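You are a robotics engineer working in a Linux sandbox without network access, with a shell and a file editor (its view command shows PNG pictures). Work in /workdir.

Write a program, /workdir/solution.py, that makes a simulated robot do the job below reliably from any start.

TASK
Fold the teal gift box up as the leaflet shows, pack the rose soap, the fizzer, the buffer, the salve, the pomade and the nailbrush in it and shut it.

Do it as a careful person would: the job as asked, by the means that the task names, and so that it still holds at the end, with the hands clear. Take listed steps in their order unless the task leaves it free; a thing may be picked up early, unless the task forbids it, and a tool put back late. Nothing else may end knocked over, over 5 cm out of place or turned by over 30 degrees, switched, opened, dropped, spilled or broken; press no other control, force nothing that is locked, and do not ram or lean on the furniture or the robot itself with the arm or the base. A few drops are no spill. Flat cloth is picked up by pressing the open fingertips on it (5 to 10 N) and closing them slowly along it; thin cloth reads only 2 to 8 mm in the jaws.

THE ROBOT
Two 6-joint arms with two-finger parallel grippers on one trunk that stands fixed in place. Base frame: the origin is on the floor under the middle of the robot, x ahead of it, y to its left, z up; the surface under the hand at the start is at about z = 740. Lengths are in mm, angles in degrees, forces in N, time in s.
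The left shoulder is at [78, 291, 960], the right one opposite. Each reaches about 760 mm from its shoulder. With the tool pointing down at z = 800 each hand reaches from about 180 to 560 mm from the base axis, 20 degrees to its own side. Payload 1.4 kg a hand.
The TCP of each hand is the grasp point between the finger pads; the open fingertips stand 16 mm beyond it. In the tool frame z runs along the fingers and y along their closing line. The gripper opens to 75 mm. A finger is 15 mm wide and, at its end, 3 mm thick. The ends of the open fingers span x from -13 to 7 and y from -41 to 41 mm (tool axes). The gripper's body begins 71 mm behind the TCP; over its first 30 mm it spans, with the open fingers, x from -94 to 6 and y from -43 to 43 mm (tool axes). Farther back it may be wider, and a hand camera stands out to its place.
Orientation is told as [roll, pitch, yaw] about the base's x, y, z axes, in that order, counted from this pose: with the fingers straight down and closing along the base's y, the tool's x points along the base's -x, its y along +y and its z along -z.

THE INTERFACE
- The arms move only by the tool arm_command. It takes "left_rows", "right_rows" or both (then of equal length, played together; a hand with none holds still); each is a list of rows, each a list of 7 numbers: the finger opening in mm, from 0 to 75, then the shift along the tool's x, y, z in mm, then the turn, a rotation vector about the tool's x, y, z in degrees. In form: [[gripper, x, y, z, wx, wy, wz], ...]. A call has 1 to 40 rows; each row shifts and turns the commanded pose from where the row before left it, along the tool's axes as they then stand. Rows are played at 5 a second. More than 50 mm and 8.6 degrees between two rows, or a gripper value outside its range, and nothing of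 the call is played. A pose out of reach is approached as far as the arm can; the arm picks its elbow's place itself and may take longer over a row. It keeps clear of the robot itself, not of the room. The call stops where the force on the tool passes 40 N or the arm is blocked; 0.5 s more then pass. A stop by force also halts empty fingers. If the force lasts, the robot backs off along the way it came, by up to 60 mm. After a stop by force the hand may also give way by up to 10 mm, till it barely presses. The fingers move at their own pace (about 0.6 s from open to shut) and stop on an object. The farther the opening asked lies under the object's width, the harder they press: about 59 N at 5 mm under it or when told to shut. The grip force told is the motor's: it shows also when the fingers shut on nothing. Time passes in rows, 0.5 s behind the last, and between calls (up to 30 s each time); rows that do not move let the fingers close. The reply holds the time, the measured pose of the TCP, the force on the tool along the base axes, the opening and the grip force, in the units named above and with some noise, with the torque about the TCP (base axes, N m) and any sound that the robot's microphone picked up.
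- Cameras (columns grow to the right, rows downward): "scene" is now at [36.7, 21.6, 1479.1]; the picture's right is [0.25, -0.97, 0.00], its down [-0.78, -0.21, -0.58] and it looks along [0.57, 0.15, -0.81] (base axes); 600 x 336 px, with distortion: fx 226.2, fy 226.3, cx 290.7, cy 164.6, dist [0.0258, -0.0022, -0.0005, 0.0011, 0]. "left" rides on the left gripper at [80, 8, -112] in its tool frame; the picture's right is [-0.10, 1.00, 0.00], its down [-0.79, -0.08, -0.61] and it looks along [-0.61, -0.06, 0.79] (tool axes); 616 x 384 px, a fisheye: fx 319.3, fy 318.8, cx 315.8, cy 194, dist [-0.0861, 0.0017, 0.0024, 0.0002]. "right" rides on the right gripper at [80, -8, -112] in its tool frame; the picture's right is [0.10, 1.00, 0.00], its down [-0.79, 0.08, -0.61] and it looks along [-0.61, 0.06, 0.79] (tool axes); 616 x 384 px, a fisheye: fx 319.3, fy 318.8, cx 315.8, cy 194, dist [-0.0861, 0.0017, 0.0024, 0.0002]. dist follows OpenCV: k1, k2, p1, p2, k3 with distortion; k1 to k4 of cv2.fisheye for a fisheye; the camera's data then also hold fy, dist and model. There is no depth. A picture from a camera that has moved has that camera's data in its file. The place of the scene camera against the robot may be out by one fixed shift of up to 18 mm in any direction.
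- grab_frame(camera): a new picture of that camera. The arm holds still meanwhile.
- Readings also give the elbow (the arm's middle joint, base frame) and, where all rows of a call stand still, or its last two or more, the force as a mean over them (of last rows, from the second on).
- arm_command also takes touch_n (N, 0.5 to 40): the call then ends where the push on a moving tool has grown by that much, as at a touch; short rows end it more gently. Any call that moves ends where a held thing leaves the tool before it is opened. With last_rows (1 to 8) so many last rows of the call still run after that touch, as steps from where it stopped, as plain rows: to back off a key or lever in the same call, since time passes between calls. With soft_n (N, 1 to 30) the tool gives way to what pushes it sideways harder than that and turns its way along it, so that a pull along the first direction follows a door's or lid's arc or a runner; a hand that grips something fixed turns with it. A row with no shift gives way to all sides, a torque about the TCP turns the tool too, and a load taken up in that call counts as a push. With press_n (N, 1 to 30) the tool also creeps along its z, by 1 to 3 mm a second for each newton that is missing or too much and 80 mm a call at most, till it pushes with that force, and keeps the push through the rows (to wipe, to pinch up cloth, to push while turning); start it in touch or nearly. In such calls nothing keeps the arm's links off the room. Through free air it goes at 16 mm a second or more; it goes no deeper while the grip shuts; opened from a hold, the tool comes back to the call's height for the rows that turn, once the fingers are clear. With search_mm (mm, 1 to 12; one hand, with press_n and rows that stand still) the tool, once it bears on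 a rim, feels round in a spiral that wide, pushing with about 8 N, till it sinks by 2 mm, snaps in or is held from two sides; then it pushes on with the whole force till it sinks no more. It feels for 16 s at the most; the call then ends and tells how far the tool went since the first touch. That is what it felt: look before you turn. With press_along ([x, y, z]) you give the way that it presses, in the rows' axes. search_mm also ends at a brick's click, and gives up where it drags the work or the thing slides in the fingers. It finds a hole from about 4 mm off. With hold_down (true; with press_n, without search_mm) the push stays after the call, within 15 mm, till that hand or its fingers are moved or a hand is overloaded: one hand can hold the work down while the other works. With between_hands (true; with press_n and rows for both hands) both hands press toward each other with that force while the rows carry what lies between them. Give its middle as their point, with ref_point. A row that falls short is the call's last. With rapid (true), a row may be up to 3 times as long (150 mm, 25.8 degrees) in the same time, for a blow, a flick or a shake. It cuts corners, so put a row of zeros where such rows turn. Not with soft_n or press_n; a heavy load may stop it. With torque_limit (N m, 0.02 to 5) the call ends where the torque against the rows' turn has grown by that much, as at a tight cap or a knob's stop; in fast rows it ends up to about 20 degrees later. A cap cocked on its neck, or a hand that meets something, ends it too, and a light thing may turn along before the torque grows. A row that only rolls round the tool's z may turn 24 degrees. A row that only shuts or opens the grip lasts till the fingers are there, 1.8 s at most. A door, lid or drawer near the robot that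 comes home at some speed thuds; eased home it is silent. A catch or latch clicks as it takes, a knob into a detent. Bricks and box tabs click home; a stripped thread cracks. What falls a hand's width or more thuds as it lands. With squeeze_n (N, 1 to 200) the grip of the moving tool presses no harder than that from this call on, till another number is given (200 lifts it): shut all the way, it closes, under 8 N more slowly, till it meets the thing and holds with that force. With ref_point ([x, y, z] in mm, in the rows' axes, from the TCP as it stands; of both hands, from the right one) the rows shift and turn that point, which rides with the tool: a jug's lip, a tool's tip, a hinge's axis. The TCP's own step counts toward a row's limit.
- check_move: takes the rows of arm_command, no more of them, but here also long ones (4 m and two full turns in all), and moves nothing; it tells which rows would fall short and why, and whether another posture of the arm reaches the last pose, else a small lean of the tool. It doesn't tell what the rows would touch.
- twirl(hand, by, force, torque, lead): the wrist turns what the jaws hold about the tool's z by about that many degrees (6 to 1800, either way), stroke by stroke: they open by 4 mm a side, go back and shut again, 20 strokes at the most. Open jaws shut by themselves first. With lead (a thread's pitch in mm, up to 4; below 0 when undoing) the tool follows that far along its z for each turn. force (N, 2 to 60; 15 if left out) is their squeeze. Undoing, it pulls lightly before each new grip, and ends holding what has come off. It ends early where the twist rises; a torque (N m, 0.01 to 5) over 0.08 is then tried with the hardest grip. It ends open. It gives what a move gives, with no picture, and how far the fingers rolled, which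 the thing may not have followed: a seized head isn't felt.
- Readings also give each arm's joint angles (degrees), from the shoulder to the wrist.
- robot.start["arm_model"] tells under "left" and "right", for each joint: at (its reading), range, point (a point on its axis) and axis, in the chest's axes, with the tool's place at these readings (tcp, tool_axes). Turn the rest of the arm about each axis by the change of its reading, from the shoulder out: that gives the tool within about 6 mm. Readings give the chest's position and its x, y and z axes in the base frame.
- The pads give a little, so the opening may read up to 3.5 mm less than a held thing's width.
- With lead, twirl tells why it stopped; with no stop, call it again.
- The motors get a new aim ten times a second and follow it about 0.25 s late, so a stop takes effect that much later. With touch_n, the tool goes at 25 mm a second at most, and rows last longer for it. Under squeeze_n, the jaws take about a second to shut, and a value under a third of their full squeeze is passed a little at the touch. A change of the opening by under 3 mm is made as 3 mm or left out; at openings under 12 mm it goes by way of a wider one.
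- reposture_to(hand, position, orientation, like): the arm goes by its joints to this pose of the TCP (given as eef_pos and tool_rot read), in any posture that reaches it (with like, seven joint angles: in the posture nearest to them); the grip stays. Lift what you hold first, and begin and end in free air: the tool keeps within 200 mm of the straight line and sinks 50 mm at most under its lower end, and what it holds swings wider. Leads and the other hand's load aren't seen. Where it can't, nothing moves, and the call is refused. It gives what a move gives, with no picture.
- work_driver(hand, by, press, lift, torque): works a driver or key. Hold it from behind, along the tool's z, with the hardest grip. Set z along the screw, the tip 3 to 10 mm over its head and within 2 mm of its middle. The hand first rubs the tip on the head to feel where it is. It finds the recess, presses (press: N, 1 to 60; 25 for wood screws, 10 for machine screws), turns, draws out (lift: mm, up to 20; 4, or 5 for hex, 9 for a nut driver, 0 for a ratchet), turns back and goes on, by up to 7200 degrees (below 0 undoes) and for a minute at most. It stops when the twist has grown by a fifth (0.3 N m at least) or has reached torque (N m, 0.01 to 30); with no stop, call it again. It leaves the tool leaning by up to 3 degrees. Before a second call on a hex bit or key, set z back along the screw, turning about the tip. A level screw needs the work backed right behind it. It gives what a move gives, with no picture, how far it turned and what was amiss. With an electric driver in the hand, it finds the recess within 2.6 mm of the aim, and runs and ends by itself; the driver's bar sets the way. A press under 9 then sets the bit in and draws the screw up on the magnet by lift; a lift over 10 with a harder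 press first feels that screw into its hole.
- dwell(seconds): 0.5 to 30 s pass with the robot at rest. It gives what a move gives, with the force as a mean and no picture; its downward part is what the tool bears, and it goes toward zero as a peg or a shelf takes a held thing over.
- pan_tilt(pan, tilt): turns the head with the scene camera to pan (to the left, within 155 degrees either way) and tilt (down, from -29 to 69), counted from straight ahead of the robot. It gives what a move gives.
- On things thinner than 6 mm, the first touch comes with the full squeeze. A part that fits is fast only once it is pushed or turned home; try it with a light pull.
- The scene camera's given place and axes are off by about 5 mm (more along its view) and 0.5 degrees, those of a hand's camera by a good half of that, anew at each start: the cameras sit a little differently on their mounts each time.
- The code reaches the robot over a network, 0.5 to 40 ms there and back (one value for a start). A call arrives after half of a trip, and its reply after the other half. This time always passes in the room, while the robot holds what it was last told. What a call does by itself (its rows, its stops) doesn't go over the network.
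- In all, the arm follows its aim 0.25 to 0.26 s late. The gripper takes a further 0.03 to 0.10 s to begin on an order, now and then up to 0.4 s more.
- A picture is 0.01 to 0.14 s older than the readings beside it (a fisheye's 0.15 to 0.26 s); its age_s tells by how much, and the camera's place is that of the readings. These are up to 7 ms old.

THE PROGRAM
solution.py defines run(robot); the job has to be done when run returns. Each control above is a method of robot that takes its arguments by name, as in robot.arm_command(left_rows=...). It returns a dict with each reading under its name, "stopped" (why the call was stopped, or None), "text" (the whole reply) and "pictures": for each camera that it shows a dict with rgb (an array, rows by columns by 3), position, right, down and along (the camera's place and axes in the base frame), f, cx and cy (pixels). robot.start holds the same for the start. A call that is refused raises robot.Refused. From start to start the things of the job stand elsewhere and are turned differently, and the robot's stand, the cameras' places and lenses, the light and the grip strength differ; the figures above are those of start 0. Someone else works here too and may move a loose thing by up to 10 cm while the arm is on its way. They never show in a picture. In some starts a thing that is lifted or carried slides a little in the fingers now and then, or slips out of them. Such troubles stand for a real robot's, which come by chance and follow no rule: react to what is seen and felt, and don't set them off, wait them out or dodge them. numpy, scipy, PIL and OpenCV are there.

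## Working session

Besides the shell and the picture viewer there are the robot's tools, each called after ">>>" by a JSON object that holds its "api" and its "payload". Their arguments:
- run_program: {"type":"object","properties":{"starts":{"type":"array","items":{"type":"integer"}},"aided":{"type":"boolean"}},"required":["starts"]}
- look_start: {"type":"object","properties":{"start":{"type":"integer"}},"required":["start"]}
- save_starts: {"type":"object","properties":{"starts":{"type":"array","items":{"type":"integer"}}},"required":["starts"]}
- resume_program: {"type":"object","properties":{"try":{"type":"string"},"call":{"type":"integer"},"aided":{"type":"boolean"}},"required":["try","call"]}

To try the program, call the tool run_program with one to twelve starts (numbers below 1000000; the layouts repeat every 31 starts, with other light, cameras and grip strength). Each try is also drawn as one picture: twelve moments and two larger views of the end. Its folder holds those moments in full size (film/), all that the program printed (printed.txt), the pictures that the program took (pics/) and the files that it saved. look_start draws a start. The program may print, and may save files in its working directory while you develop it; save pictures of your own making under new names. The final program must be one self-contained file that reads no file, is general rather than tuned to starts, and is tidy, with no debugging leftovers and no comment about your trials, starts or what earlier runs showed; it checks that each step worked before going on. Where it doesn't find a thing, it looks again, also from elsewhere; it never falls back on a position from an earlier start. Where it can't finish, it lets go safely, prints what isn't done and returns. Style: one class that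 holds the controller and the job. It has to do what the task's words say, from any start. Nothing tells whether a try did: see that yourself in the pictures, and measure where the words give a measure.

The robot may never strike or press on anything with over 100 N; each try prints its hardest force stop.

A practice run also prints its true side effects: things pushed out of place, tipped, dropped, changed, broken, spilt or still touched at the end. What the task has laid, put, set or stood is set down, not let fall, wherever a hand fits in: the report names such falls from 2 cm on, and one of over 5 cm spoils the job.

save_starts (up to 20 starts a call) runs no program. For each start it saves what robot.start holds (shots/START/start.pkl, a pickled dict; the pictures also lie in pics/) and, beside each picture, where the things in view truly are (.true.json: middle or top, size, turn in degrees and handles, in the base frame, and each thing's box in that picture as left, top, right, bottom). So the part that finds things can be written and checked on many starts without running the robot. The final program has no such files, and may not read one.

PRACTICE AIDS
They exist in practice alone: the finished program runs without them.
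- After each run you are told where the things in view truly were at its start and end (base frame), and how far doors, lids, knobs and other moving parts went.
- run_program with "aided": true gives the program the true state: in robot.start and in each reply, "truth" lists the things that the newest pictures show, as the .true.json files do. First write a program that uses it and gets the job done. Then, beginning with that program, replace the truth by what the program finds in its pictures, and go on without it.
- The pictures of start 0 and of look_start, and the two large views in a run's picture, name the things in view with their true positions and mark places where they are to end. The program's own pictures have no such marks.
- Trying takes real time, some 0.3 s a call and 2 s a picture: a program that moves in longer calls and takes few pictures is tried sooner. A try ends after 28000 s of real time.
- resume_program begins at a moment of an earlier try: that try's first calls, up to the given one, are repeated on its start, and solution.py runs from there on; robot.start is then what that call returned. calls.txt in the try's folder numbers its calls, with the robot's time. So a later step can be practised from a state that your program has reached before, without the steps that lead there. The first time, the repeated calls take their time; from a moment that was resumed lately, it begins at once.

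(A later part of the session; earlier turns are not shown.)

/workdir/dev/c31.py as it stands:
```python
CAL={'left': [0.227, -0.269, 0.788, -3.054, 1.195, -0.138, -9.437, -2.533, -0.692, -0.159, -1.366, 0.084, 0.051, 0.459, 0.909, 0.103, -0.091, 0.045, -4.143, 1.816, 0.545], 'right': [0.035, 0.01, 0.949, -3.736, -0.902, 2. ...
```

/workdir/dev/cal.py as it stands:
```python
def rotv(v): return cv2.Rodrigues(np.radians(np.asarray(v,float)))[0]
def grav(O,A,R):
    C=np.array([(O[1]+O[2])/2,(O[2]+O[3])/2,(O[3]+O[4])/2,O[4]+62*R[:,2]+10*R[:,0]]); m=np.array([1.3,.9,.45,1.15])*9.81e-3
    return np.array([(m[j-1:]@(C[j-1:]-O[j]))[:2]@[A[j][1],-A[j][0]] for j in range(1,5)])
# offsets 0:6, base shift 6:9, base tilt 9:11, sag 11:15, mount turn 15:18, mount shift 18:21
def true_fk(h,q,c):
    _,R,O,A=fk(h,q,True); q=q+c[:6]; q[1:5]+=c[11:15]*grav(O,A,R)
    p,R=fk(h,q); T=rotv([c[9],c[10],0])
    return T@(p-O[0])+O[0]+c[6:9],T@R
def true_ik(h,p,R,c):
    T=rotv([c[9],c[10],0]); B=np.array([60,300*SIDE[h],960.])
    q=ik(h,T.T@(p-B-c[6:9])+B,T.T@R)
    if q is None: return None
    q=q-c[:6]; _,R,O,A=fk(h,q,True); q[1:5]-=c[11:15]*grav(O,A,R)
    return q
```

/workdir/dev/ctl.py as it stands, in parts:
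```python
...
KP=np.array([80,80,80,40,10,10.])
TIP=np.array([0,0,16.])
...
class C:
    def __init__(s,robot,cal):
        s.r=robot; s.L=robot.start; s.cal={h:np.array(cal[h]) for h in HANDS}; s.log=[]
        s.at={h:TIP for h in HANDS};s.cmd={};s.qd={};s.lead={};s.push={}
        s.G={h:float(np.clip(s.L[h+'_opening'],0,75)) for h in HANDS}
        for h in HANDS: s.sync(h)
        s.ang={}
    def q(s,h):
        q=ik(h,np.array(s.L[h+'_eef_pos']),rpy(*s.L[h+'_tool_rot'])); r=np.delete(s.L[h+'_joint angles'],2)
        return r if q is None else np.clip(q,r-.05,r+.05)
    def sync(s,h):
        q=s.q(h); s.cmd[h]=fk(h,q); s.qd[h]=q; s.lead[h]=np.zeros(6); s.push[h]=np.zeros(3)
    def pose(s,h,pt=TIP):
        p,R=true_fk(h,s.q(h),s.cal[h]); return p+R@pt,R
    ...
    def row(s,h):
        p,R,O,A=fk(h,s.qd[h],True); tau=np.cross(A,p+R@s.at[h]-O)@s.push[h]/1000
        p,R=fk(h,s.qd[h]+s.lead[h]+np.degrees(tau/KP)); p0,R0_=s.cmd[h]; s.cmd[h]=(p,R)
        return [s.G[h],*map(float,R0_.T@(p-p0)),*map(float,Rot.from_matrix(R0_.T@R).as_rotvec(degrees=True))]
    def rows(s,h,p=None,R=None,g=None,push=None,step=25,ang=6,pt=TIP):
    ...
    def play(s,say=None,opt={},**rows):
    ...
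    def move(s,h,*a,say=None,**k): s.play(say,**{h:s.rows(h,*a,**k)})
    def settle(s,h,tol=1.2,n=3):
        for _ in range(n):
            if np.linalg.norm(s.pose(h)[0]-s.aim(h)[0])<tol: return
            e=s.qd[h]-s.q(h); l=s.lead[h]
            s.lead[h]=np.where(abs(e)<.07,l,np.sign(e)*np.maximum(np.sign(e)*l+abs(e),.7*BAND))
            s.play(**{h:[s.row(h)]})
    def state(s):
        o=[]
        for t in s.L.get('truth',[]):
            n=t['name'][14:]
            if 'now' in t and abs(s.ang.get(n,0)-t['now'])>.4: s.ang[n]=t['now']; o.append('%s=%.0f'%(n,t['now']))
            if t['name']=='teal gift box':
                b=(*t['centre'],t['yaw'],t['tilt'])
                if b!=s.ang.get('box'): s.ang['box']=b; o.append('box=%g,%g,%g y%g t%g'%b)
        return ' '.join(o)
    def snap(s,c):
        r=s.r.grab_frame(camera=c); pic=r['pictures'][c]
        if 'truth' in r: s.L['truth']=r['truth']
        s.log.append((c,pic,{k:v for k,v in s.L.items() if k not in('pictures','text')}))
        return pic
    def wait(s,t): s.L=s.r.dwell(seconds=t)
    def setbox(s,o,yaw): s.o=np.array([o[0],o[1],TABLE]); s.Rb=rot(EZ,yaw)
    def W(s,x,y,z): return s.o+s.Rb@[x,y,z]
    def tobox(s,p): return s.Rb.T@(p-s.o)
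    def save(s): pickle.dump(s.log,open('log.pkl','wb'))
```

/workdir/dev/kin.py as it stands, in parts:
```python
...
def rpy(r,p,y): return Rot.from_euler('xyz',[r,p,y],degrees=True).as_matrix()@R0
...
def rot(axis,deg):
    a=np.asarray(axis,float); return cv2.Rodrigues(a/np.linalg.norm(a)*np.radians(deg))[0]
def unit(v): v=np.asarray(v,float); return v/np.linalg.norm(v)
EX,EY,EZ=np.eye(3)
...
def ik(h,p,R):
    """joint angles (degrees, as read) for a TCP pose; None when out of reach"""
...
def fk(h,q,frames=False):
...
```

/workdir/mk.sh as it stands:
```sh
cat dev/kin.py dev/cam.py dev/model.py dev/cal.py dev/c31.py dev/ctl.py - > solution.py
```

>>> {"api": "resume_program", "payload": {"try": "015_start31", "call": 44, "aided": true}}

```text
start 31: the program ran to its end; ended at 192 s after 54 calls; force stops 0; side effects: none; picture: runs/016_start31/film.png
truly, at the start (base frame, mm): teal gift box middle [359.0, 27.0, 741.0], turned -3.0 degrees; rose soap middle [613.0, -288.0, 750.0], turned -164.0 degrees; teal gift box inside top [359.0, 28.0, 743.0], turned -3.0 degrees; fizzer middle [375.0, -283.0, 750.0], turned 110.0 degrees; buffer middle [538.0, 491.0, 750.0], turned -153.0 degrees; salve middle [450.0, -396.0, 749.0], turned -7.0 degrees; pomade middle [365.0, 473.0, 749.0], turned -169.0 degrees; nailbrush middle [549.0, 362.0, 750.0], turned -120.0 degrees; teal gift box lid flap middle [375.0, 330.0, 741.0], turned to 0.0 degrees (shut 90.0, open 0.0); teal gift box left lid wing middle [260.0, 243.0, 741.0], turned to 0.0 degrees (shut 90.0, open 0.0); teal gift box lid middle [370.0, 234.0, 741.0], turned to 0.0 degrees (shut 90.0, open 0.0); teal gift box inner wall middle [351.0, -135.0, 741.0], turned to -0.0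 degrees (shut 90.0, open 0.0); teal gift box wall top middle [352.0, -107.0, 741.0], turned to -0.0 degrees (shut 90.0, open 0.0); teal gift box left back ear middle [244.0, 139.0, 741.0], turned to 0.0 degrees (shut 90.0, open 0.0); teal gift box right lid wing middle [481.0, 231.0, 741.0], turned to 0.0 degrees (shut 90.0, open 0.0); teal gift box front wall middle [354.0, -79.0, 741.0], turned to -0.0 degrees (shut 90.0, open 0.0)
truly, at the end (base frame, mm): teal gift box middle [406.0, -107.0, 742.0], turned -3.0 degrees; rose soap middle [613.0, -288.0, 750.0], turned -164.0 degrees; teal gift box inside top [406.0, -105.0, 743.0], turned -3.0 degrees; fizzer middle [373.0, -314.0, 750.0], turned 84.0 degrees; buffer middle [538.0, 491.0, 750.0], turned -153.0 degrees; salve middle [450.0, -396.0, 749.0], turned -7.0 degrees; pomade middle [365.0, 473.0, 749.0], turned -169.0 degrees; nailbrush middle [549.0, 362.0, 750.0], turned -120.0 degrees; teal gift box right side middle [512.0, -113.0, 764.0], turned to 66.9 degrees (shut 90.0, open 0.0); teal gift box lid middle [418.0, 100.0, 741.0], turned to 0.0 degrees (shut 90.0, open 0.0); teal gift box right front ear middle [506.0, -220.0, 764.0], turned to 0.0 degrees (shut 90.0, open 0.0); teal gift box right lid wing middle [528.0, 97.0, 742.0], turned to 0.1 degrees (shut 90.0, open 0.0); teal gift box right back ear middle [518.0, -7.0, 764.0], turned to 0.0 degrees (shut 90.0, open 0.0); teal gift box lid flap middle [423.0, 197.0, 742.0], turned to 0.0 degrees (shut 90.0, open 0.0); teal gift box back wall middle [412.0, -1.0, 742.0], turned to -0.0 degrees (shut 90.0, open 0.0); teal gift box front wall middle [401.0, -213.0, 742.0], turned to 0.1 degrees (shut 90.0, open 0.0)
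truly, parts that move: teal gift box lid flap turns from 90 (shut) to 0 (open) degrees: 0 at the start, 0 to 0 on the way, 0 at the end; teal gift box left lid wing turns from 90 (shut) to 0 (open) degrees: 0 at the start, 0 to 0 on the way, 0 at the end; teal gift box lid turns from 90 (shut) to 0 (open) degrees: 0 at the start, 0 to 0 on the way, 0 at the end; teal gift box inner wall turns from 90 (shut) to 0 (open) degrees: -0 at the start, -0 to -0 on the way, 0 at the end; teal gift box wall top turns from 90 (shut) to 0 (open) degrees: -0 at the start, -0 to -0 on the way, 0 at the end; teal gift box left back ear turns from 90 (shut) to 0 (open) degrees: 0 at the start, 0 to 0 on the way, 0 at the end; teal gift box right lid wing turns from 90 (shut) to 0 (open) degrees: 0 at the start, 0 to 0.1 on the way, 0.1 at the end; teal gift box front wall turns from 90 (shut) to 0 (open) degrees: -0 at the start, -0 to 0.1 on the way, 0.1 at the end
  above [93.  -0.2 10.5] -0.0 [2. 1. 1.] 0.06 59.8 box=401,-110,742 y-4 t0 right side=28
  pressed [92.7 -1.6  1.6] -0.1 [-0. -1. 13.] 0.29 59.8 box=401,-110,741 y-4 t0
  squeezed [88.5 -1.9  1.8] -1.1 [ 3. -0. 15.] 0.33 46.3 box=402,-110,741 y-4 t0
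  roll0 [93.7  0.2  1.9] -0.5 [ 5.  2. 12.] 0.23 46.3 right side=29
  roll20 [92.7 -0.6  2.4] 19.1 [ 2.  0. 12.] 0.33 41.3 box=401,-110,741 y-4 t0 right side=49
  roll40 [91.7 -0.9  2.2] 39.6 [-2. -0. 11.] 0.34 40.3 right side=70
  roll55 [94.3  1.6  2.7] 55.9 [ 1. -0.  9.] 0.09 36.4 box=406,-109,741 y-3 t0 right side=89
  open [98.7  1.2 10.1] 56.2 [-1.  0.  2.] 0.13 58.0 box=408,-107,741 y-4 t0 right side=48
  off [90.8 -1.  27.2] 55.7 [ 2.  1. -4.] -0.05 58.0 box=408,-107,742 y-4 t0
  ready [85.4 -0.8 12. ] -0.6 [ 5.  2. -2.] 0.0 51.2 box=407,-107,741 y-4 t0
  pressed [91.8 -1.1  2.2] 0.0 [4. 2. 8.] 0.18 51.2 
  squeezed [105.1  -1.5   3.1] 1.5 [-1. -2.  6.] 0.03 25.2 box=402,-107,741 y-5 t0 right side=64
  roll0 [101.8  -1.8   2.9] 0.8 [4. 0. 5.] 0.07 12.0 box=402,-108,741 y-5 t0 right side=77
  open [97.4  0.9 13.5] 0.5 [1. 2. 0.] 0.03 49.9 box=396,-106,742 y-5 t0 right side=48
  ready [90.8  1.9 14.8] 0.4 [-2. -1.  1.] 0.05 49.9 
  pressed [94.1  1.7  4.2] 0.3 [-2. -1.  8.] 0.14 49.9 box=396,-106,741 y-5 t0 right side=40
  squeezed [104.4  -0.5   2.9] 1.2 [2. 1. 3.] -0.02 25.0 box=398,-107,741 y-5 t0 right side=61
  roll20 [95.7 -0.8  4. ] 19.2 [2. 2. 7.] 0.18 2.6 box=403,-108,741 y-5 t0 right side=108
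  open [96.9  1.5 16.1] 20.8 [-2. -1.  0.] -0.05 49.9 box=400,-107,742 y-5 t0 right side=54
  ready [91.2  2.3 16.1] 0.3 [-6. -3.  0.] -0.02 49.9 
  pressed [95.1 -0.3  2.6] 0.7 [4. 2. 6.] 0.09 49.9 box=400,-107,741 y-5 t0
  squeezed [109.3  -0.5   3.5] 2.3 [5. 2. 3.] -0.02 26.8 box=402,-108,741 y-5 t0 right side=60
  roll35 [97.8 -0.6  5. ] 35.1 [3. 1. 6.] 0.78 3.1 box=406,-109,741 y-4 t0 right side=122
  open [96.1  1.3 10.2] 35.3 [-1.  1. -2.] -0.09 49.9 box=404,-108,742 y-4 t0 right side=62
  ready [93.3  0.4 17.5] 0.4 [-6. -2. -1.] -0.03 49.9 
  pressed [96.  -1.2  2.1] 0.7 [-0.  0.  6.] 0.14 49.9 box=404,-108,741 y-4 t0
  squeezed [109.6  -0.6   3.7] 2.5 [8. 2. 4.] 0.06 25.5 box=405,-108,741 y-4 t0 right side=64
  roll50 [97.1  0.9  7.5] 50.0 [-2. -5. 14.] 1.45 9.1 box=405,-108,741 y-3 t0 right side=128
  open [97.1 -0.7 10.5] 50.6 [-1.  1. -1.] 0.0 49.4 box=406,-107,742 y-3 t0 right side=67
  wait [96.9 -0.6 10.4] 50.5 [-1.  0. -3.] -0.03 49.4 
  wait [96.9 -0.6 10.4] 50.5 [-1.  0. -2.] -0.06 49.4
```

```bash
cd /workdir && tail -2 runs/016_start31/calls.txt; cat > /tmp/r.py <<'E'
def run(robot):
    c=C(robot,CAL); c.setbox((406,-107),-3.2); Rb=c.Rb
    h='right'; Y=-20
    RR=lambda t:Rb@rot(EY,-t)@rpy(0,0,-90)
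    pt=TIP
    def tell(w): print(' ',w,c.tobox(c.pose(h,pt)[0]).round(1),(Rb.T@c.L[h+'_force']).round(),c.state())
    c.move(h,c.W(80,Y,90),RR(20)); c.move(h,c.W(130,Y,80),RR(10),g=0)
    c.move('left',c.W(-30,50,60),Rb@rpy(0,-40,-70),g=0)
    c.move('left',c.W(-30,50,8),step=8); c.settle('left'); c.move('left',c.W(-30,50,3),step=2); c.move('left',push=(0,0,-15)); c.tell('left','pressed')
    def arc(a,r,t): a=np.radians(a); return c.W(96.5+r*np.cos(a)+t*np.sin(a),Y,1.5+r*np.sin(a)-t*np.cos(a))
    c.move(h,arc(55,36,5),step=8)
    cur=55
    for top,w in ((125,1),(125,20),(140,1),(155,1),(170,1),(180,1)):
        c.play(right=sum([c.rows(h,arc(a,36,4),step=6) for a in range(cur,top+1,5)],[])); tell('arc%d'%top)
        c.move(h,push=Rb@rot(EY,-top)@[0,0,4]); c.wait(w); tell('  push')
        c.play(right=sum([c.rows(h,arc(a,36,4),step=6,push=(0,0,0)) for a in range(top,cur-1,-5)],[])); tell('  back')
    c.snap(h); c.wait(20); tell('wait'); c.save()
E
sh mk.sh </tmp/r.py; python3 mock.py
```

```text
97 192.1 s dwell
98 192.2 s grab_frame
call 19 {'hands': 16} c.play(right=sum([c.rows(h,arc(a,36,4),step=6) for a in range(cur,top+
call 20 {'hands': 16} c.move(h,push=Rb@rot(EY,-top)@[0,0,4]); c.wait(w); tell('  push')
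call 22 {'hands': 16} c.play(right=sum([c.rows(h,arc(a,36,4),step=6,push=(0,0,0)) for a in r
call 23 {'hands': 7} c.play(right=sum([c.rows(h,arc(a,36,4),step=6) for a in range(cur,top+
call 24 {'hands': 7} c.move(h,push=Rb@rot(EY,-top)@[0,0,4]); c.wait(w); tell('  push')
call 26 {'hands': 7} c.play(right=sum([c.rows(h,arc(a,36,4),step=6,push=(0,0,0)) for a in r
call 27 {'hands': -2} c.play(right=sum([c.rows(h,arc(a,36,4),step=6) for a in range(cur,top+
call 28 {'hands': -2} c.move(h,push=Rb@rot(EY,-top)@[0,0,4]); c.wait(w); tell('  push')
calls 36
```

```bash
cd /workdir && sed -i 's/c.W(-30,50,/c.W(-55,65,/g; s/rpy(0,-40,-70)/rpy(0,-40,-55)/' /tmp/r.py; sh mk.sh </tmp/r.py; python3 mock.py
```

```text
calls 36
```

>>> {"api": "resume_program", "payload": {"try": "016_start31", "call": 97, "aided": true}}

```text
start 31: the program ran to its end; ended at 316 s after 36 calls; force stops 0; side effects: gift is still touched; picture: runs/017_start31/film.png
truly, at the start (base frame, mm): teal gift box middle [359.0, 27.0, 741.0], turned -3.0 degrees; rose soap middle [613.0, -288.0, 750.0], turned -164.0 degrees; teal gift box inside top [359.0, 28.0, 743.0], turned -3.0 degrees; fizzer middle [375.0, -283.0, 750.0], turned 110.0 degrees; buffer middle [538.0, 491.0, 750.0], turned -153.0 degrees; salve middle [450.0, -396.0, 749.0], turned -7.0 degrees; pomade middle [365.0, 473.0, 749.0], turned -169.0 degrees; nailbrush middle [549.0, 362.0, 750.0], turned -120.0 degrees; teal gift box lid flap middle [375.0, 330.0, 741.0], turned to 0.0 degrees (shut 90.0, open 0.0); teal gift box left lid wing middle [260.0, 243.0, 741.0], turned to 0.0 degrees (shut 90.0, open 0.0); teal gift box lid middle [370.0, 234.0, 741.0], turned to 0.0 degrees (shut 90.0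, open 0.0); teal gift box inner wall middle [351.0, -135.0, 741.0], turned to -0.0 degrees (shut 90.0, open 0.0); teal gift box wall top middle [352.0, -107.0, 741.0], turned to -0.0 degrees (shut 90.0, open 0.0); teal gift box left back ear middle [244.0, 139.0, 741.0], turned to 0.0 degrees (shut 90.0, open 0.0); teal gift box right lid wing middle [481.0, 231.0, 741.0], turned to 0.0 degrees (shut 90.0, open 0.0); teal gift box front wall middle [354.0, -79.0, 741.0], turned to -0.0 degrees (shut 90.0, open 0.0)
truly, at the end (base frame, mm): teal gift box middle [414.0, -114.0, 741.0], turned -3.0 degrees; rose soap middle [613.0, -288.0, 750.0], turned -164.0 degrees; teal gift box inside top [414.0, -113.0, 743.0], turned -3.0 degrees; fizzer middle [375.0, -318.0, 750.0], turned 87.0 degrees; salve middle [450.0, -396.0, 749.0], turned -7.0 degrees; teal gift box right side middle [524.0, -120.0, 762.0], turned to 56.1 degrees (shut 90.0, open 0.0); teal gift box back wall middle [419.0, -8.0, 742.0], turned to 0.1 degrees (shut 90.0, open 0.0); teal gift box left back ear middle [299.0, -3.0, 742.0], turned to 0.1 degrees (shut 90.0, open 0.0); teal gift box left side middle [293.0, -108.0, 742.0], turned to 0.4 degrees (shut 90.0, open 0.0); teal gift box right front ear middle [519.0, -227.0, 762.0], turned to 0.0 degrees (shut 90.0, open 0.0); teal gift box right back ear middle [529.0, -14.0, 762.0], turned to 0.0 degrees (shut 90.0, open 0.0); teal gift box lid middle [425.0, 93.0, 742.0], turned to -0.1 degrees (shut 90.0, open 0.0); teal gift box left lid wing middle [314.0, 101.0, 742.0], turned to 0.2 degrees (shut 90.0, open 0.0); teal gift box front wall middle [409.0, -221.0, 742.0], turned to 0.1 degrees (shut 90.0, open 0.0); teal gift box wall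 top middle [407.0, -248.0, 742.0], turned to 0.0 degrees (shut 90.0, open 0.0); teal gift box left front ear middle [288.0, -216.0, 742.0], turned to 0.1 degrees (shut 90.0, open 0.0)
truly, parts that move: teal gift box lid flap turns from 90 (shut) to 0 (open) degrees: 0 at the start, 0 to 0 on the way, 0 at the end; teal gift box left lid wing turns from 90 (shut) to 0 (open) degrees: 0 at the start, 0 to 0.2 on the way, 0.2 at the end; teal gift box lid turns from 90 (shut) to 0 (open) degrees: 0 at the start, -0.1 to 0 on the way, -0.1 at the end; teal gift box inner wall turns from 90 (shut) to 0 (open) degrees: -0 at the start, -0 to -0 on the way, -0 at the end; teal gift box wall top turns from 90 (shut) to 0 (open) degrees: -0 at the start, -0 to -0 on the way, 0 at the end; teal gift box left back ear turns from 90 (shut) to 0 (open) degrees: 0 at the start, 0 to 0.1 on the way, 0.1 at the end; teal gift box right lid wing turns from 90 (shut) to 0 (open) degrees: 0 at the start, 0 to 0.1 on the way, 0.1 at the end; teal gift box front wall turns from 90 (shut) to 0 (open) degrees: -0 at the start, -0 to 0.1 on the way, 0.1 at the end
204 pressed l tip [-51.1  63.6   4.2] err [ 4.  -1.6  1.3] F [-3.9  4.  20.7] box=408,-109,741 y-3 t0 right side=67
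  arc125 [ 98.4 -17.4  49.1] [6. 0. 1.] box=409,-110,741 y-3 t0 right side=95
    push [ 90.1 -16.7  45.2] [ 4. -0.  2.] right side=105
    back [123.2 -16.4  39.5] [-5. -1.  0.] right side=56
  arc125 [ 84.3 -17.5  41.7] [3. 1. 0.] box=410,-111,741 y-3 t0
    push [ 70.2 -18.6  34.3] [-0. -1.  1.] box=412,-112,741 y-3 t0
    back [125.4 -18.3  38.9] [-9. -3.  1.] 
  arc140 [ 76.8 -17.8  37. ] [ 7.  2. -1.] box=412,-113,741 y-3 t0
    push [ 63.6 -19.1  29. ] [1. 0. 1.] 
    back [125.1 -17.6  38.6] [-6. -1.  1.] box=413,-113,741 y-3 t0
  arc155 [ 70.6 -17.2  30.8] [ 2.  0. -0.] 
    push [ 62.5 -19.2  25.3] [-0. -1.  2.] 
    back [125.7 -17.   39.7] [-9. -3.  1.] 
  arc170 [ 67.7 -17.7  22.2] [2. 1. 1.] box=413,-114,741 y-3 t0
    push [ 56.3 -22.1   6.8] [ 0. -1.  0.] 
    back [125.  -16.7  39.3] [-5. -2.  1.] box=414,-114,741 y-3 t0
  arc180 [ 65.4 -18.7  14.1] [-1. -2.  2.] 
    push [ 59.7 -22.8   3.2] [-1. -0.  2.] 
    back [125.3 -17.4  38.4] [-5. -1.  1.] 
  wait [125.4 -17.4  38.8] [-5. -1.  0.]
```

```bash
cd /workdir && python3 - <<'E'
s=open('dev/ctl.py').read()
s=s.replace("s.lead={};","s.lead={};s.bias={};").replace("s.lead[h]=np.zeros(6);","s.lead[h]=np.zeros(6); s.bias[h]=np.zeros(6);").replace("s.qd[h]+s.lead[h]+","s.qd[h]+s.lead[h]+s.bias[h]+")
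s=s.replace("    def state(s):","""    def learn(s,h,gain=.8,cap=12):
        b=s.bias[h]+gain*(s.qd[h]-s.q(h)); p,R,O,A=fk(h,s.qd[h],True)
        J=np.cross(A,p+R@TIP-O)/1000; F=np.linalg.lstsq(J,np.radians(b)*KP,rcond=None)[0]
        s.bias[h]=b*min(1,cap/np.linalg.norm(F)); s.F=F
    def state(s):""")
open('dev/ctl.py','w').write(s)
s=open('/tmp/r.py').read()
s=s[:s.index("    for top,w in")]+"""    for top,w in ((125,1),(125,20),(140,1),(155,1),(170,1),(180,1)):
        for a in list(range(cur,top,10))+[top,top]:
            c.move(h,arc(a,34,4),step=6); c.learn(h)
            if top in(170,): tell('    %d %s'%(a,(Rb.T@c.F).round(1)))
        c.wait(w); tell('top%d'%top); c.bias[h]*=0
        c.play(right=sum([c.rows(h,arc(a,32,4),step=6,push=(0,0,0)) for a in range(top,cur-1,-5)],[])); tell('  back')
    c.snap(h); c.wait(20); tell('wait'); c.save()
"""
open('/tmp/r.py','w').write(s)
E
sh mk.sh </tmp/r.py; python3 mock.py
```

```text
calls 94
```

>>> {"api": "resume_program", "payload": {"try": "016_start31", "call": 97, "aided": true}}

```text
start 31: the program crashed; ended at 258 s after 45 calls; force stops 0; side effects: gift is still touched; gift right side is still touched; picture: runs/018_start31/film.png
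truly, at the start (base frame, mm): teal gift box middle [359.0, 27.0, 741.0], turned -3.0 degrees; rose soap middle [613.0, -288.0, 750.0], turned -164.0 degrees; teal gift box inside top [359.0, 28.0, 743.0], turned -3.0 degrees; fizzer middle [375.0, -283.0, 750.0], turned 110.0 degrees; buffer middle [538.0, 491.0, 750.0], turned -153.0 degrees; salve middle [450.0, -396.0, 749.0], turned -7.0 degrees; pomade middle [365.0, 473.0, 749.0], turned -169.0 degrees; nailbrush middle [549.0, 362.0, 750.0], turned -120.0 degrees; teal gift box lid flap middle [375.0, 330.0, 741.0], turned to 0.0 degrees (shut 90.0, open 0.0); teal gift box left lid wing middle [260.0, 243.0, 741.0], turned to 0.0 degrees (shut 90.0, open 0.0); teal gift box lid middle [370.0, 234.0, 741.0], turned to 0.0 degrees (shut 90.0, open 0.0); teal gift box inner wall middle [351.0, -135.0, 741.0], turned to -0.0 degrees (shut 90.0, open 0.0); teal gift box wall top middle [352.0, -107.0, 741.0], turned to -0.0 degrees (shut 90.0, open 0.0); teal gift box left back ear middle [244.0, 139.0, 741.0], turned to 0.0 degrees (shut 90.0, open 0.0); teal gift box right lid wing middle [481.0, 231.0, 741.0], turned to 0.0 degrees (shut 90.0, open 0.0); teal gift box front wall middle [354.0, -79.0, 741.0], turned to -0.0 degrees (shut 90.0, open 0.0)
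truly, at the end (base frame, mm): teal gift box middle [410.0, -113.0, 741.0], turned -4.0 degrees; rose soap middle [613.0, -288.0, 750.0], turned -164.0 degrees; teal gift box inside top [410.0, -111.0, 743.0], turned -4.0 degrees; fizzer middle [373.0, -316.0, 750.0], turned 87.0 degrees; salve middle [450.0, -396.0, 749.0], turned -7.0 degrees; teal gift box right side middle [489.0, -118.0, 759.0], turned to 133.5 degrees (shut 90.0, open 0.0); teal gift box back wall middle [417.0, -7.0, 742.0], turned to 0.0 degrees (shut 90.0, open 0.0); teal gift box left back ear middle [296.0, 1.0, 742.0], turned to 0.1 degrees (shut 90.0, open 0.0); teal gift box right front ear middle [482.0, -226.0, 759.0], turned to -0.1 degrees (shut 90.0, open 0.0); teal gift box left side middle [289.0, -104.0, 742.0], turned to 0.4 degrees (shut 90.0, open 0.0); teal gift box front wall middle [402.0, -219.0, 742.0], turned to 0.1 degrees (shut 90.0, open 0.0); teal gift box right back ear middle [496.0, -13.0, 759.0], turned to 0.0 degrees (shut 90.0, open 0.0); teal gift box wall top middle [400.0, -247.0, 742.0], turned to 0.0 degrees (shut 90.0, open 0.0); teal gift box lid middle [424.0, 94.0, 742.0], turned to -0.0 degrees (shut 90.0, open 0.0); teal gift box left lid wing middle [314.0, 105.0, 742.0], turned to 0.2 degrees (shut 90.0, open 0.0); teal gift box inner wall middle [398.0, -274.0, 742.0], turned to 0.0 degrees (shut 90.0, open 0.0)
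truly, parts that move: teal gift box lid flap turns from 90 (shut) to 0 (open) degrees: 0 at the start, 0 to 0 on the way, 0 at the end; teal gift box left lid wing turns from 90 (shut) to 0 (open) degrees: 0 at the start, 0 to 0.2 on the way, 0.2 at the end; teal gift box lid turns from 90 (shut) to 0 (open) degrees: 0 at the start, -0.1 to 0 on the way, -0 at the end; teal gift box inner wall turns from 90 (shut) to 0 (open) degrees: -0 at the start, -0 to -0 on the way, 0 at the end; teal gift box wall top turns from 90 (shut) to 0 (open) degrees: -0 at the start, -0 to -0 on the way, 0 at the end; teal gift box left back ear turns from 90 (shut) to 0 (open) degrees: 0 at the start, 0 to 0.1 on the way, 0.1 at the end; teal gift box right lid wing turns from 90 (shut) to 0 (open) degrees: 0 at the start, 0 to 0.1 on the way, 0.1 at the end; teal gift box front wall turns from 90 (shut) to 0 (open) degrees: -0 at the start, -0 to 0.1 on the way, 0.1 at the end
204 pressed l tip [-51.6  64.2   4.1] err [ 3.6 -0.9  1.2] F [-4.   4.  20.8] box=408,-108,741 y-3 t0 right side=67
  top125 [ 82.9 -20.4  32.2] [5. 1. 1.] box=408,-109,741 y-3 t0 right side=118
    back [125.8 -16.7  36.8] [-5. -1.  2.] box=409,-110,741 y-3 t0 right side=67
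  top125 [ 84.1 -22.2  32.4] [ 5. -0.  2.] box=409,-112,741 y-4 t0 right side=118
    back [126.2 -17.1  37.9] [-6. -2.  1.] box=410,-112,741 y-4 t0 right side=67
  top140 [ 75.1 -21.2  27.8] [6. 1. 1.] box=410,-113,741 y-4 t0 right side=134
Traceback (most recent call last):
  File "solution.py", line 222, in run
    c.play(right=sum([c.rows(h,arc(a,32,4),step=6,push=(0,0,0)) for a in range(top,cur-1,-5)],[])); tell('  back')
    ~~~~~~^^^^^^^^^^^^^^^^^^^^^^^^^^^^^^^^^^^^^^^^^^^^^^^^^^^^^^^^^^^^^^^^^^^^^^^^^^^^^^^^^^^^^^^^
  File "solution.py", line 167, in play
    s.L=s.r.arm_command(**{h+'_rows':r[i:i+40] for h,r in rows.items()},**opt)
        ~~~~~~~~~~~~~~~^^^^^^^^^^^^^^^^^^^^^^^^^^^^^^^^^^^^^^^^^^^^^^^^^^^^^^^
Refused: row 1 steps farther than a row can; nothing moved
```

```bash
cd /workdir && python3 - <<'E'
s=open('/tmp/r.py').read()
s=s.replace("((125,1),(125,20),(140,1),(155,1),(170,1),(180,1))","((140,1),(140,25),(155,1),(170,1),(180,1),(185,1))").replace("[top,top]","[top,top,top]")
s=s.replace("tell('top%d'%top); c.bias[h]*=0","tell('top%d'%top)\n        for i in range(6): c.bias[h]*=.6; c.move(h)\n        c.bias[h]*=0")
open('/tmp/r.py','w').write(s)
E
sh mk.sh </tmp/r.py
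```

```text
(no output)
```

>>> {"api": "resume_program", "payload": {"try": "016_start31", "call": 97, "aided": true}}

```text
start 31: the program ran to its end; ended at 377 s after 144 calls; force stops 0; side effects: gift is still touched; picture: runs/019_start31/film.png
truly, at the start (base frame, mm): teal gift box middle [359.0, 27.0, 741.0], turned -3.0 degrees; rose soap middle [613.0, -288.0, 750.0], turned -164.0 degrees; teal gift box inside top [359.0, 28.0, 743.0], turned -3.0 degrees; fizzer middle [375.0, -283.0, 750.0], turned 110.0 degrees; buffer middle [538.0, 491.0, 750.0], turned -153.0 degrees; salve middle [450.0, -396.0, 749.0], turned -7.0 degrees; pomade middle [365.0, 473.0, 749.0], turned -169.0 degrees; nailbrush middle [549.0, 362.0, 750.0], turned -120.0 degrees; teal gift box lid flap middle [375.0, 330.0, 741.0], turned to 0.0 degrees (shut 90.0, open 0.0); teal gift box left lid wing middle [260.0, 243.0, 741.0], turned to 0.0 degrees (shut 90.0, open 0.0); teal gift box lid middle [370.0, 234.0, 741.0], turned to 0.0 degrees (shut 90.0, open 0.0); teal gift box inner wall middle [351.0, -135.0, 741.0], turned to -0.0 degrees (shut 90.0, open 0.0); teal gift box wall top middle [352.0, -107.0, 741.0], turned to -0.0 degrees (shut 90.0, open 0.0); teal gift box left back ear middle [244.0, 139.0, 741.0], turned to 0.0 degrees (shut 90.0, open 0.0); teal gift box right lid wing middle [481.0, 231.0, 741.0], turned to 0.0 degrees (shut 90.0, open 0.0); teal gift box front wall middle [354.0, -79.0, 741.0], turned to -0.0 degrees (shut 90.0, open 0.0)
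truly, at the end (base frame, mm): teal gift box middle [410.0, -117.0, 741.0], turned -5.0 degrees; rose soap middle [613.0, -288.0, 750.0], turned -164.0 degrees; teal gift box inside top [411.0, -115.0, 743.0], turned -5.0 degrees; fizzer middle [373.0, -318.0, 750.0], turned 90.0 degrees; salve middle [450.0, -396.0, 749.0], turned -7.0 degrees; teal gift box right side middle [509.0, -126.0, 766.0], turned to 83.2 degrees (shut 90.0, open 0.0); teal gift box back wall middle [420.0, -11.0, 741.0], turned to 0.0 degrees (shut 90.0, open 0.0); teal gift box left back ear middle [299.0, -1.0, 742.0], turned to 0.1 degrees (shut 90.0, open 0.0); teal gift box left side middle [290.0, -106.0, 742.0], turned to 0.4 degrees (shut 90.0, open 0.0); teal gift box right front ear middle [501.0, -233.0, 766.0], turned to -1.3 degrees (shut 90.0, open 0.0); teal gift box right back ear middle [519.0, -20.0, 766.0], turned to -1.3 degrees (shut 90.0, open 0.0); teal gift box lid middle [429.0, 90.0, 742.0], turned to -0.0 degrees (shut 90.0, open 0.0); teal gift box left lid wing middle [319.0, 103.0, 742.0], turned to 0.2 degrees (shut 90.0, open 0.0); teal gift box front wall middle [401.0, -223.0, 742.0], turned to 0.1 degrees (shut 90.0, open 0.0); teal gift box wall top middle [399.0, -250.0, 742.0], turned to 0.0 degrees (shut 90.0, open 0.0); teal gift box left front ear middle [280.0, -213.0, 742.0], turned to 0.1 degrees (shut 90.0, open 0.0)
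truly, parts that move: teal gift box lid flap turns from 90 (shut) to 0 (open) degrees: 0 at the start, 0 to 0 on the way, 0 at the end; teal gift box left lid wing turns from 90 (shut) to 0 (open) degrees: 0 at the start, 0 to 0.2 on the way, 0.2 at the end; teal gift box lid turns from 90 (shut) to 0 (open) degrees: 0 at the start, -0.1 to 0 on the way, -0 at the end; teal gift box inner wall turns from 90 (shut) to 0 (open) degrees: -0 at the start, -0 to -0 on the way, -0 at the end; teal gift box wall top turns from 90 (shut) to 0 (open) degrees: -0 at the start, -0 to -0 on the way, 0 at the end; teal gift box left back ear turns from 90 (shut) to 0 (open) degrees: 0 at the start, 0 to 0.1 on the way, 0.1 at the end; teal gift box right lid wing turns from 90 (shut) to 0 (open) degrees: 0 at the start, 0 to 0.1 on the way, 0.1 at the end; teal gift box front wall turns from 90 (shut) to 0 (open) degrees: -0 at the start, -0 to 0.1 on the way, 0.1 at the end
20.7] box=408,-109,741 y-3 t0 right side=67
  top140 [ 74.5 -20.4  27.3] [ 2. -2.  2.] box=409,-110,741 y-3 t0 right side=134
    back [122.6 -17.5  36.1] [-5. -1. -0.] box=410,-111,741 y-3 t0 right side=77
  top140 [ 74.9 -21.6  28.8] [ 2. -1.  2.] box=410,-113,741 y-4 t0 right side=133
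    back [122.5 -17.1  36.3] [-5. -1.  0.] right side=78
  top155 [ 74.1 -20.2  25.7] [ 4. -2.  5.] box=410,-114,741 y-4 t0 right side=136 right front ear=-3 right back ear=-3
    back [122.1 -17.5  36.6] [-5. -0.  1.] right side=80 right front ear=-1 right back ear=-1
      55 [-0.9 -0.3 -1.7] [123.9 -17.5  37.6] [-6. -1.  1.] box=410,-115,741 y-4 t0
      65 [-2.1 -1.  -0.9] [117.6 -17.3  31.6] [8. 2. 0.] right side=81
      75 [-3.4 -1.5 -0.3] [113.3 -18.4  35.3] [ 6.  2. -1.] right side=86
      85 [-3.2 -1.5 -0.7] [104.9 -19.1  36.5] [ 7.  2. -1.] right side=94
      95 [-4.1 -1.9 -0.1] [100.4 -19.5  36.3] [ 7.  3. -1.] right side=100
      105 [-4.5 -1.8  0.1] [ 94.7 -20.5  36.2] [ 6.  1. -1.] right side=106
      115 [-4.8 -1.7 -0. ] [ 89.8 -20.9  35.8] [ 1. -0.  0.] right side=110
      125 [-6.2 -2.1  0.3] [ 86.8 -20.5  35.1] [ 9.  2. -2.] right side=115
      135 [-7. -2. -0.] [ 81.  -20.6  32.1] [ 6.  1. -0.] right side=124
      145 [-6.4 -1.2 -1.5] [ 75.4 -20.8  28.4] [ 2. -1.  1.] right side=134
      155 [-6.4 -0.3 -3.7] [ 74.4 -20.7  27.5] [7. 1. 1.] right side=135 right front ear=-2
      165 [-6.5  0.6 -6.8] [ 74.5 -19.9  25.7] [ 4. -1.  6.] right side=136 right front ear=-3 right back ear=-3
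      170 [-8.9 -0.1 -7.1] [ 77.6 -16.9  21.3] [ 1. -2.  8.] right side=137 right front ear=-5 right back ear=-5
      170 [-10.9  -0.9  -7.2] [ 76.9 -16.5  19.9] [ 5. -1. 11.] right side=139 right front ear=-8 right back ear=-8
      170 [-12.1  -1.6  -6.6] [ 76.4 -16.6  19.5] [ 3. -3. 10.] right side=139 right front ear=-10 right back ear=-10
  top170 [ 76.5 -16.6  19.6] [ 2. -3. 11.] 
    back [123.1 -16.7  36.4] [-7. -2.  1.] box=410,-115,741 y-5 t0 right side=82 right front ear=-1 right back ear=-1
  top180 [ 78.4 -16.4  17. ] [ 4. -2. 12.] box=410,-116,741 y-5 t0 right side=140 right front ear=-12 right back ear=-12
    back [123.3 -16.8  35.8] [-7. -1. -1.] right side=83 right front ear=-1 right back ear=-1
  top185 [ 80.  -15.4  16.3] [ 3. -3. 13.] right side=140 right front ear=-10 right back ear=-10
    back [122.9 -17.3  36.2] [-5. -2.  0.] box=410,-117,741 y-5 t0 right side=83 right front ear=-1 right back ear=-1
  wait [122.9 -17.3  36.2] [-5. -2.  0.]
```

```bash
cd /workdir
cat > t5.py <<'E'
from lib import *
def tool(z,x):
    z=unit(z); x=unit(x-(x@z)*z); return np.column_stack([x,np.cross(z,x),z])
def ok(h,p,R,m=6):
    q=ik(h,p,R)
    if q is None: return False
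    if not((q>np.array([-148,-88,22,-88,2,-118])+m).all() and (q<np.array([148,118,152,88,178,118])-m).all()): return False
    W=p-166.2*R[:,2]-44*R[:,0]; C=p-122*R[:,2]+88*R[:,0]
    return W[0]>205 and C[0]>195
def rng(h,o,psi,c,u,e=20,L=49):
    Rb=rot(EZ,psi); u=Rb@u; C=np.array([*o,743])+Rb@c; t=np.cross(EZ,u); best=(-1,0)
    for s in (1,-1):
        for th in range(-5,66,5):
            a=np.radians(th); b=EZ*np.cos(a)-u*np.sin(a); cl=u*np.cos(a)+EZ*np.sin(a); R=tool(-b,s*t)
            g=e*np.cos(a)+np.sqrt(L*L-(e*np.sin(a))**2); p=C-e*u+cl*g/2+16*b
            if not ok(h,p,R) or (th<=0 and not ok(h,p+10*EZ,R)): break
            best=max(best,(th,s))
    return best
if __name__=='__main__':
  for name,cs,u in (('near',[(-96.5,y,0) for y in(-40,0,40)],(-1,0,0)),('far',[(96.5,y,0) for y in(-40,0,40)],(1,0,0)),('inner',[(x,-131,0) for x in(-20,0,20)],(0,-1,0))):
    print(name)
    for X in (360,390,420,450,480):
        print(X,' | '.join(' '.join('%3d%s'%(lambda b:(b[0],'+ -'[1-b[1]]))(max(rng('right',(X,Y),psi,np.array(c),np.array(u)) for c in cs)) for Y in(-250,-180,-110,-40,30)) for psi in (-40,-20,0,20)))
E
python3 t5.py
```

```text
near
360  55+  60+  60+  65+  60+ |  50+  55+  55+  50+  45+ |  -1   45+  45+  40+  35+ |  -1   -1   45+  40-  30+
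390  55+  60+  60+  60+  60+ |  50+  50+  50+  45+  40+ |  45+  45+  40+  35+  30+ |  45-  40+  40+  35+  30+
420  50+  55+  55+  55+  55+ |  45+  45+  45+  40+  35+ |  40+  40+  35+  35+  25+ |  40+  40+  35+  30+  25+
450  45+  45+  50+  50+  40+ |  40+  40+  40+  35+  25+ |  35+  35+  35+  30+  20+ |  40+  35+  30+  30-  25-
480  40+  40+  40+  40+  10+ |  35+  35+  30+  30+  20+ |  35+  35-  30+  25+  15+ |  35+  30+  25+  25+  20-
far
360  65-  65-  65-  65-  65- |  65-  65-  65-  65-  65- |  50-  65-  65-  65-  -1  |  50+  50+  65+  65+  -1 
390  65-  65-  65-  65-  65- |  65-  65-  65-  65-  -1  |  65-  65-  65+   0+  -1  |  65+  65+  65+  -1   -1 
420  65-  65-  65-  65-  65- |  65-  65-  65-  -1   -1  |  65+  65+  65+  15+  -1  |  65+  65+  -1   -1   -1 
450  65-  65-  65-  65-  -1  |  65+  65-  -1   -1   -1  |  65+  65+  -1   -1   -1  |  65+  -1   -1   -1   -1 
480  65-  65-  -1   -1   -1  |  65+  15+  -1   -1   -1  |  -1   -1   -1   -1   -1  |  -1   -1   -1   -1   -1 
inner
360  60-  50-  45-  40+  35+ |  65-  60-  50-  45-  35- |  65-  65-  60-  50-  40- |  65-  65-  65-  60-  45-
390  55-  50-  45-  40+  30+ |  65-  55-  50-  40-  30- |  65-  65-  55-  45-  35- |  65-  65-  65-  60-  45-
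420  50-  45-  40-  35+  30+ |  60-  55-  45-  35-  30- |  65-  65-  55-  40-  30- |  65-  65-  65-  55-  40-
450  45-  40-  35-  35+  25+ |  55-  50-  40-  35-  25- |  65-  60-  50-  40-  25- |  65-  65-  65-  50-  30-
480  40-  40-  35-  30+  25+ |  50-  45-  35-  30-  20- |  65-  60-  45-  30-  20- |  65-  65-  65-  45-  -1 
```

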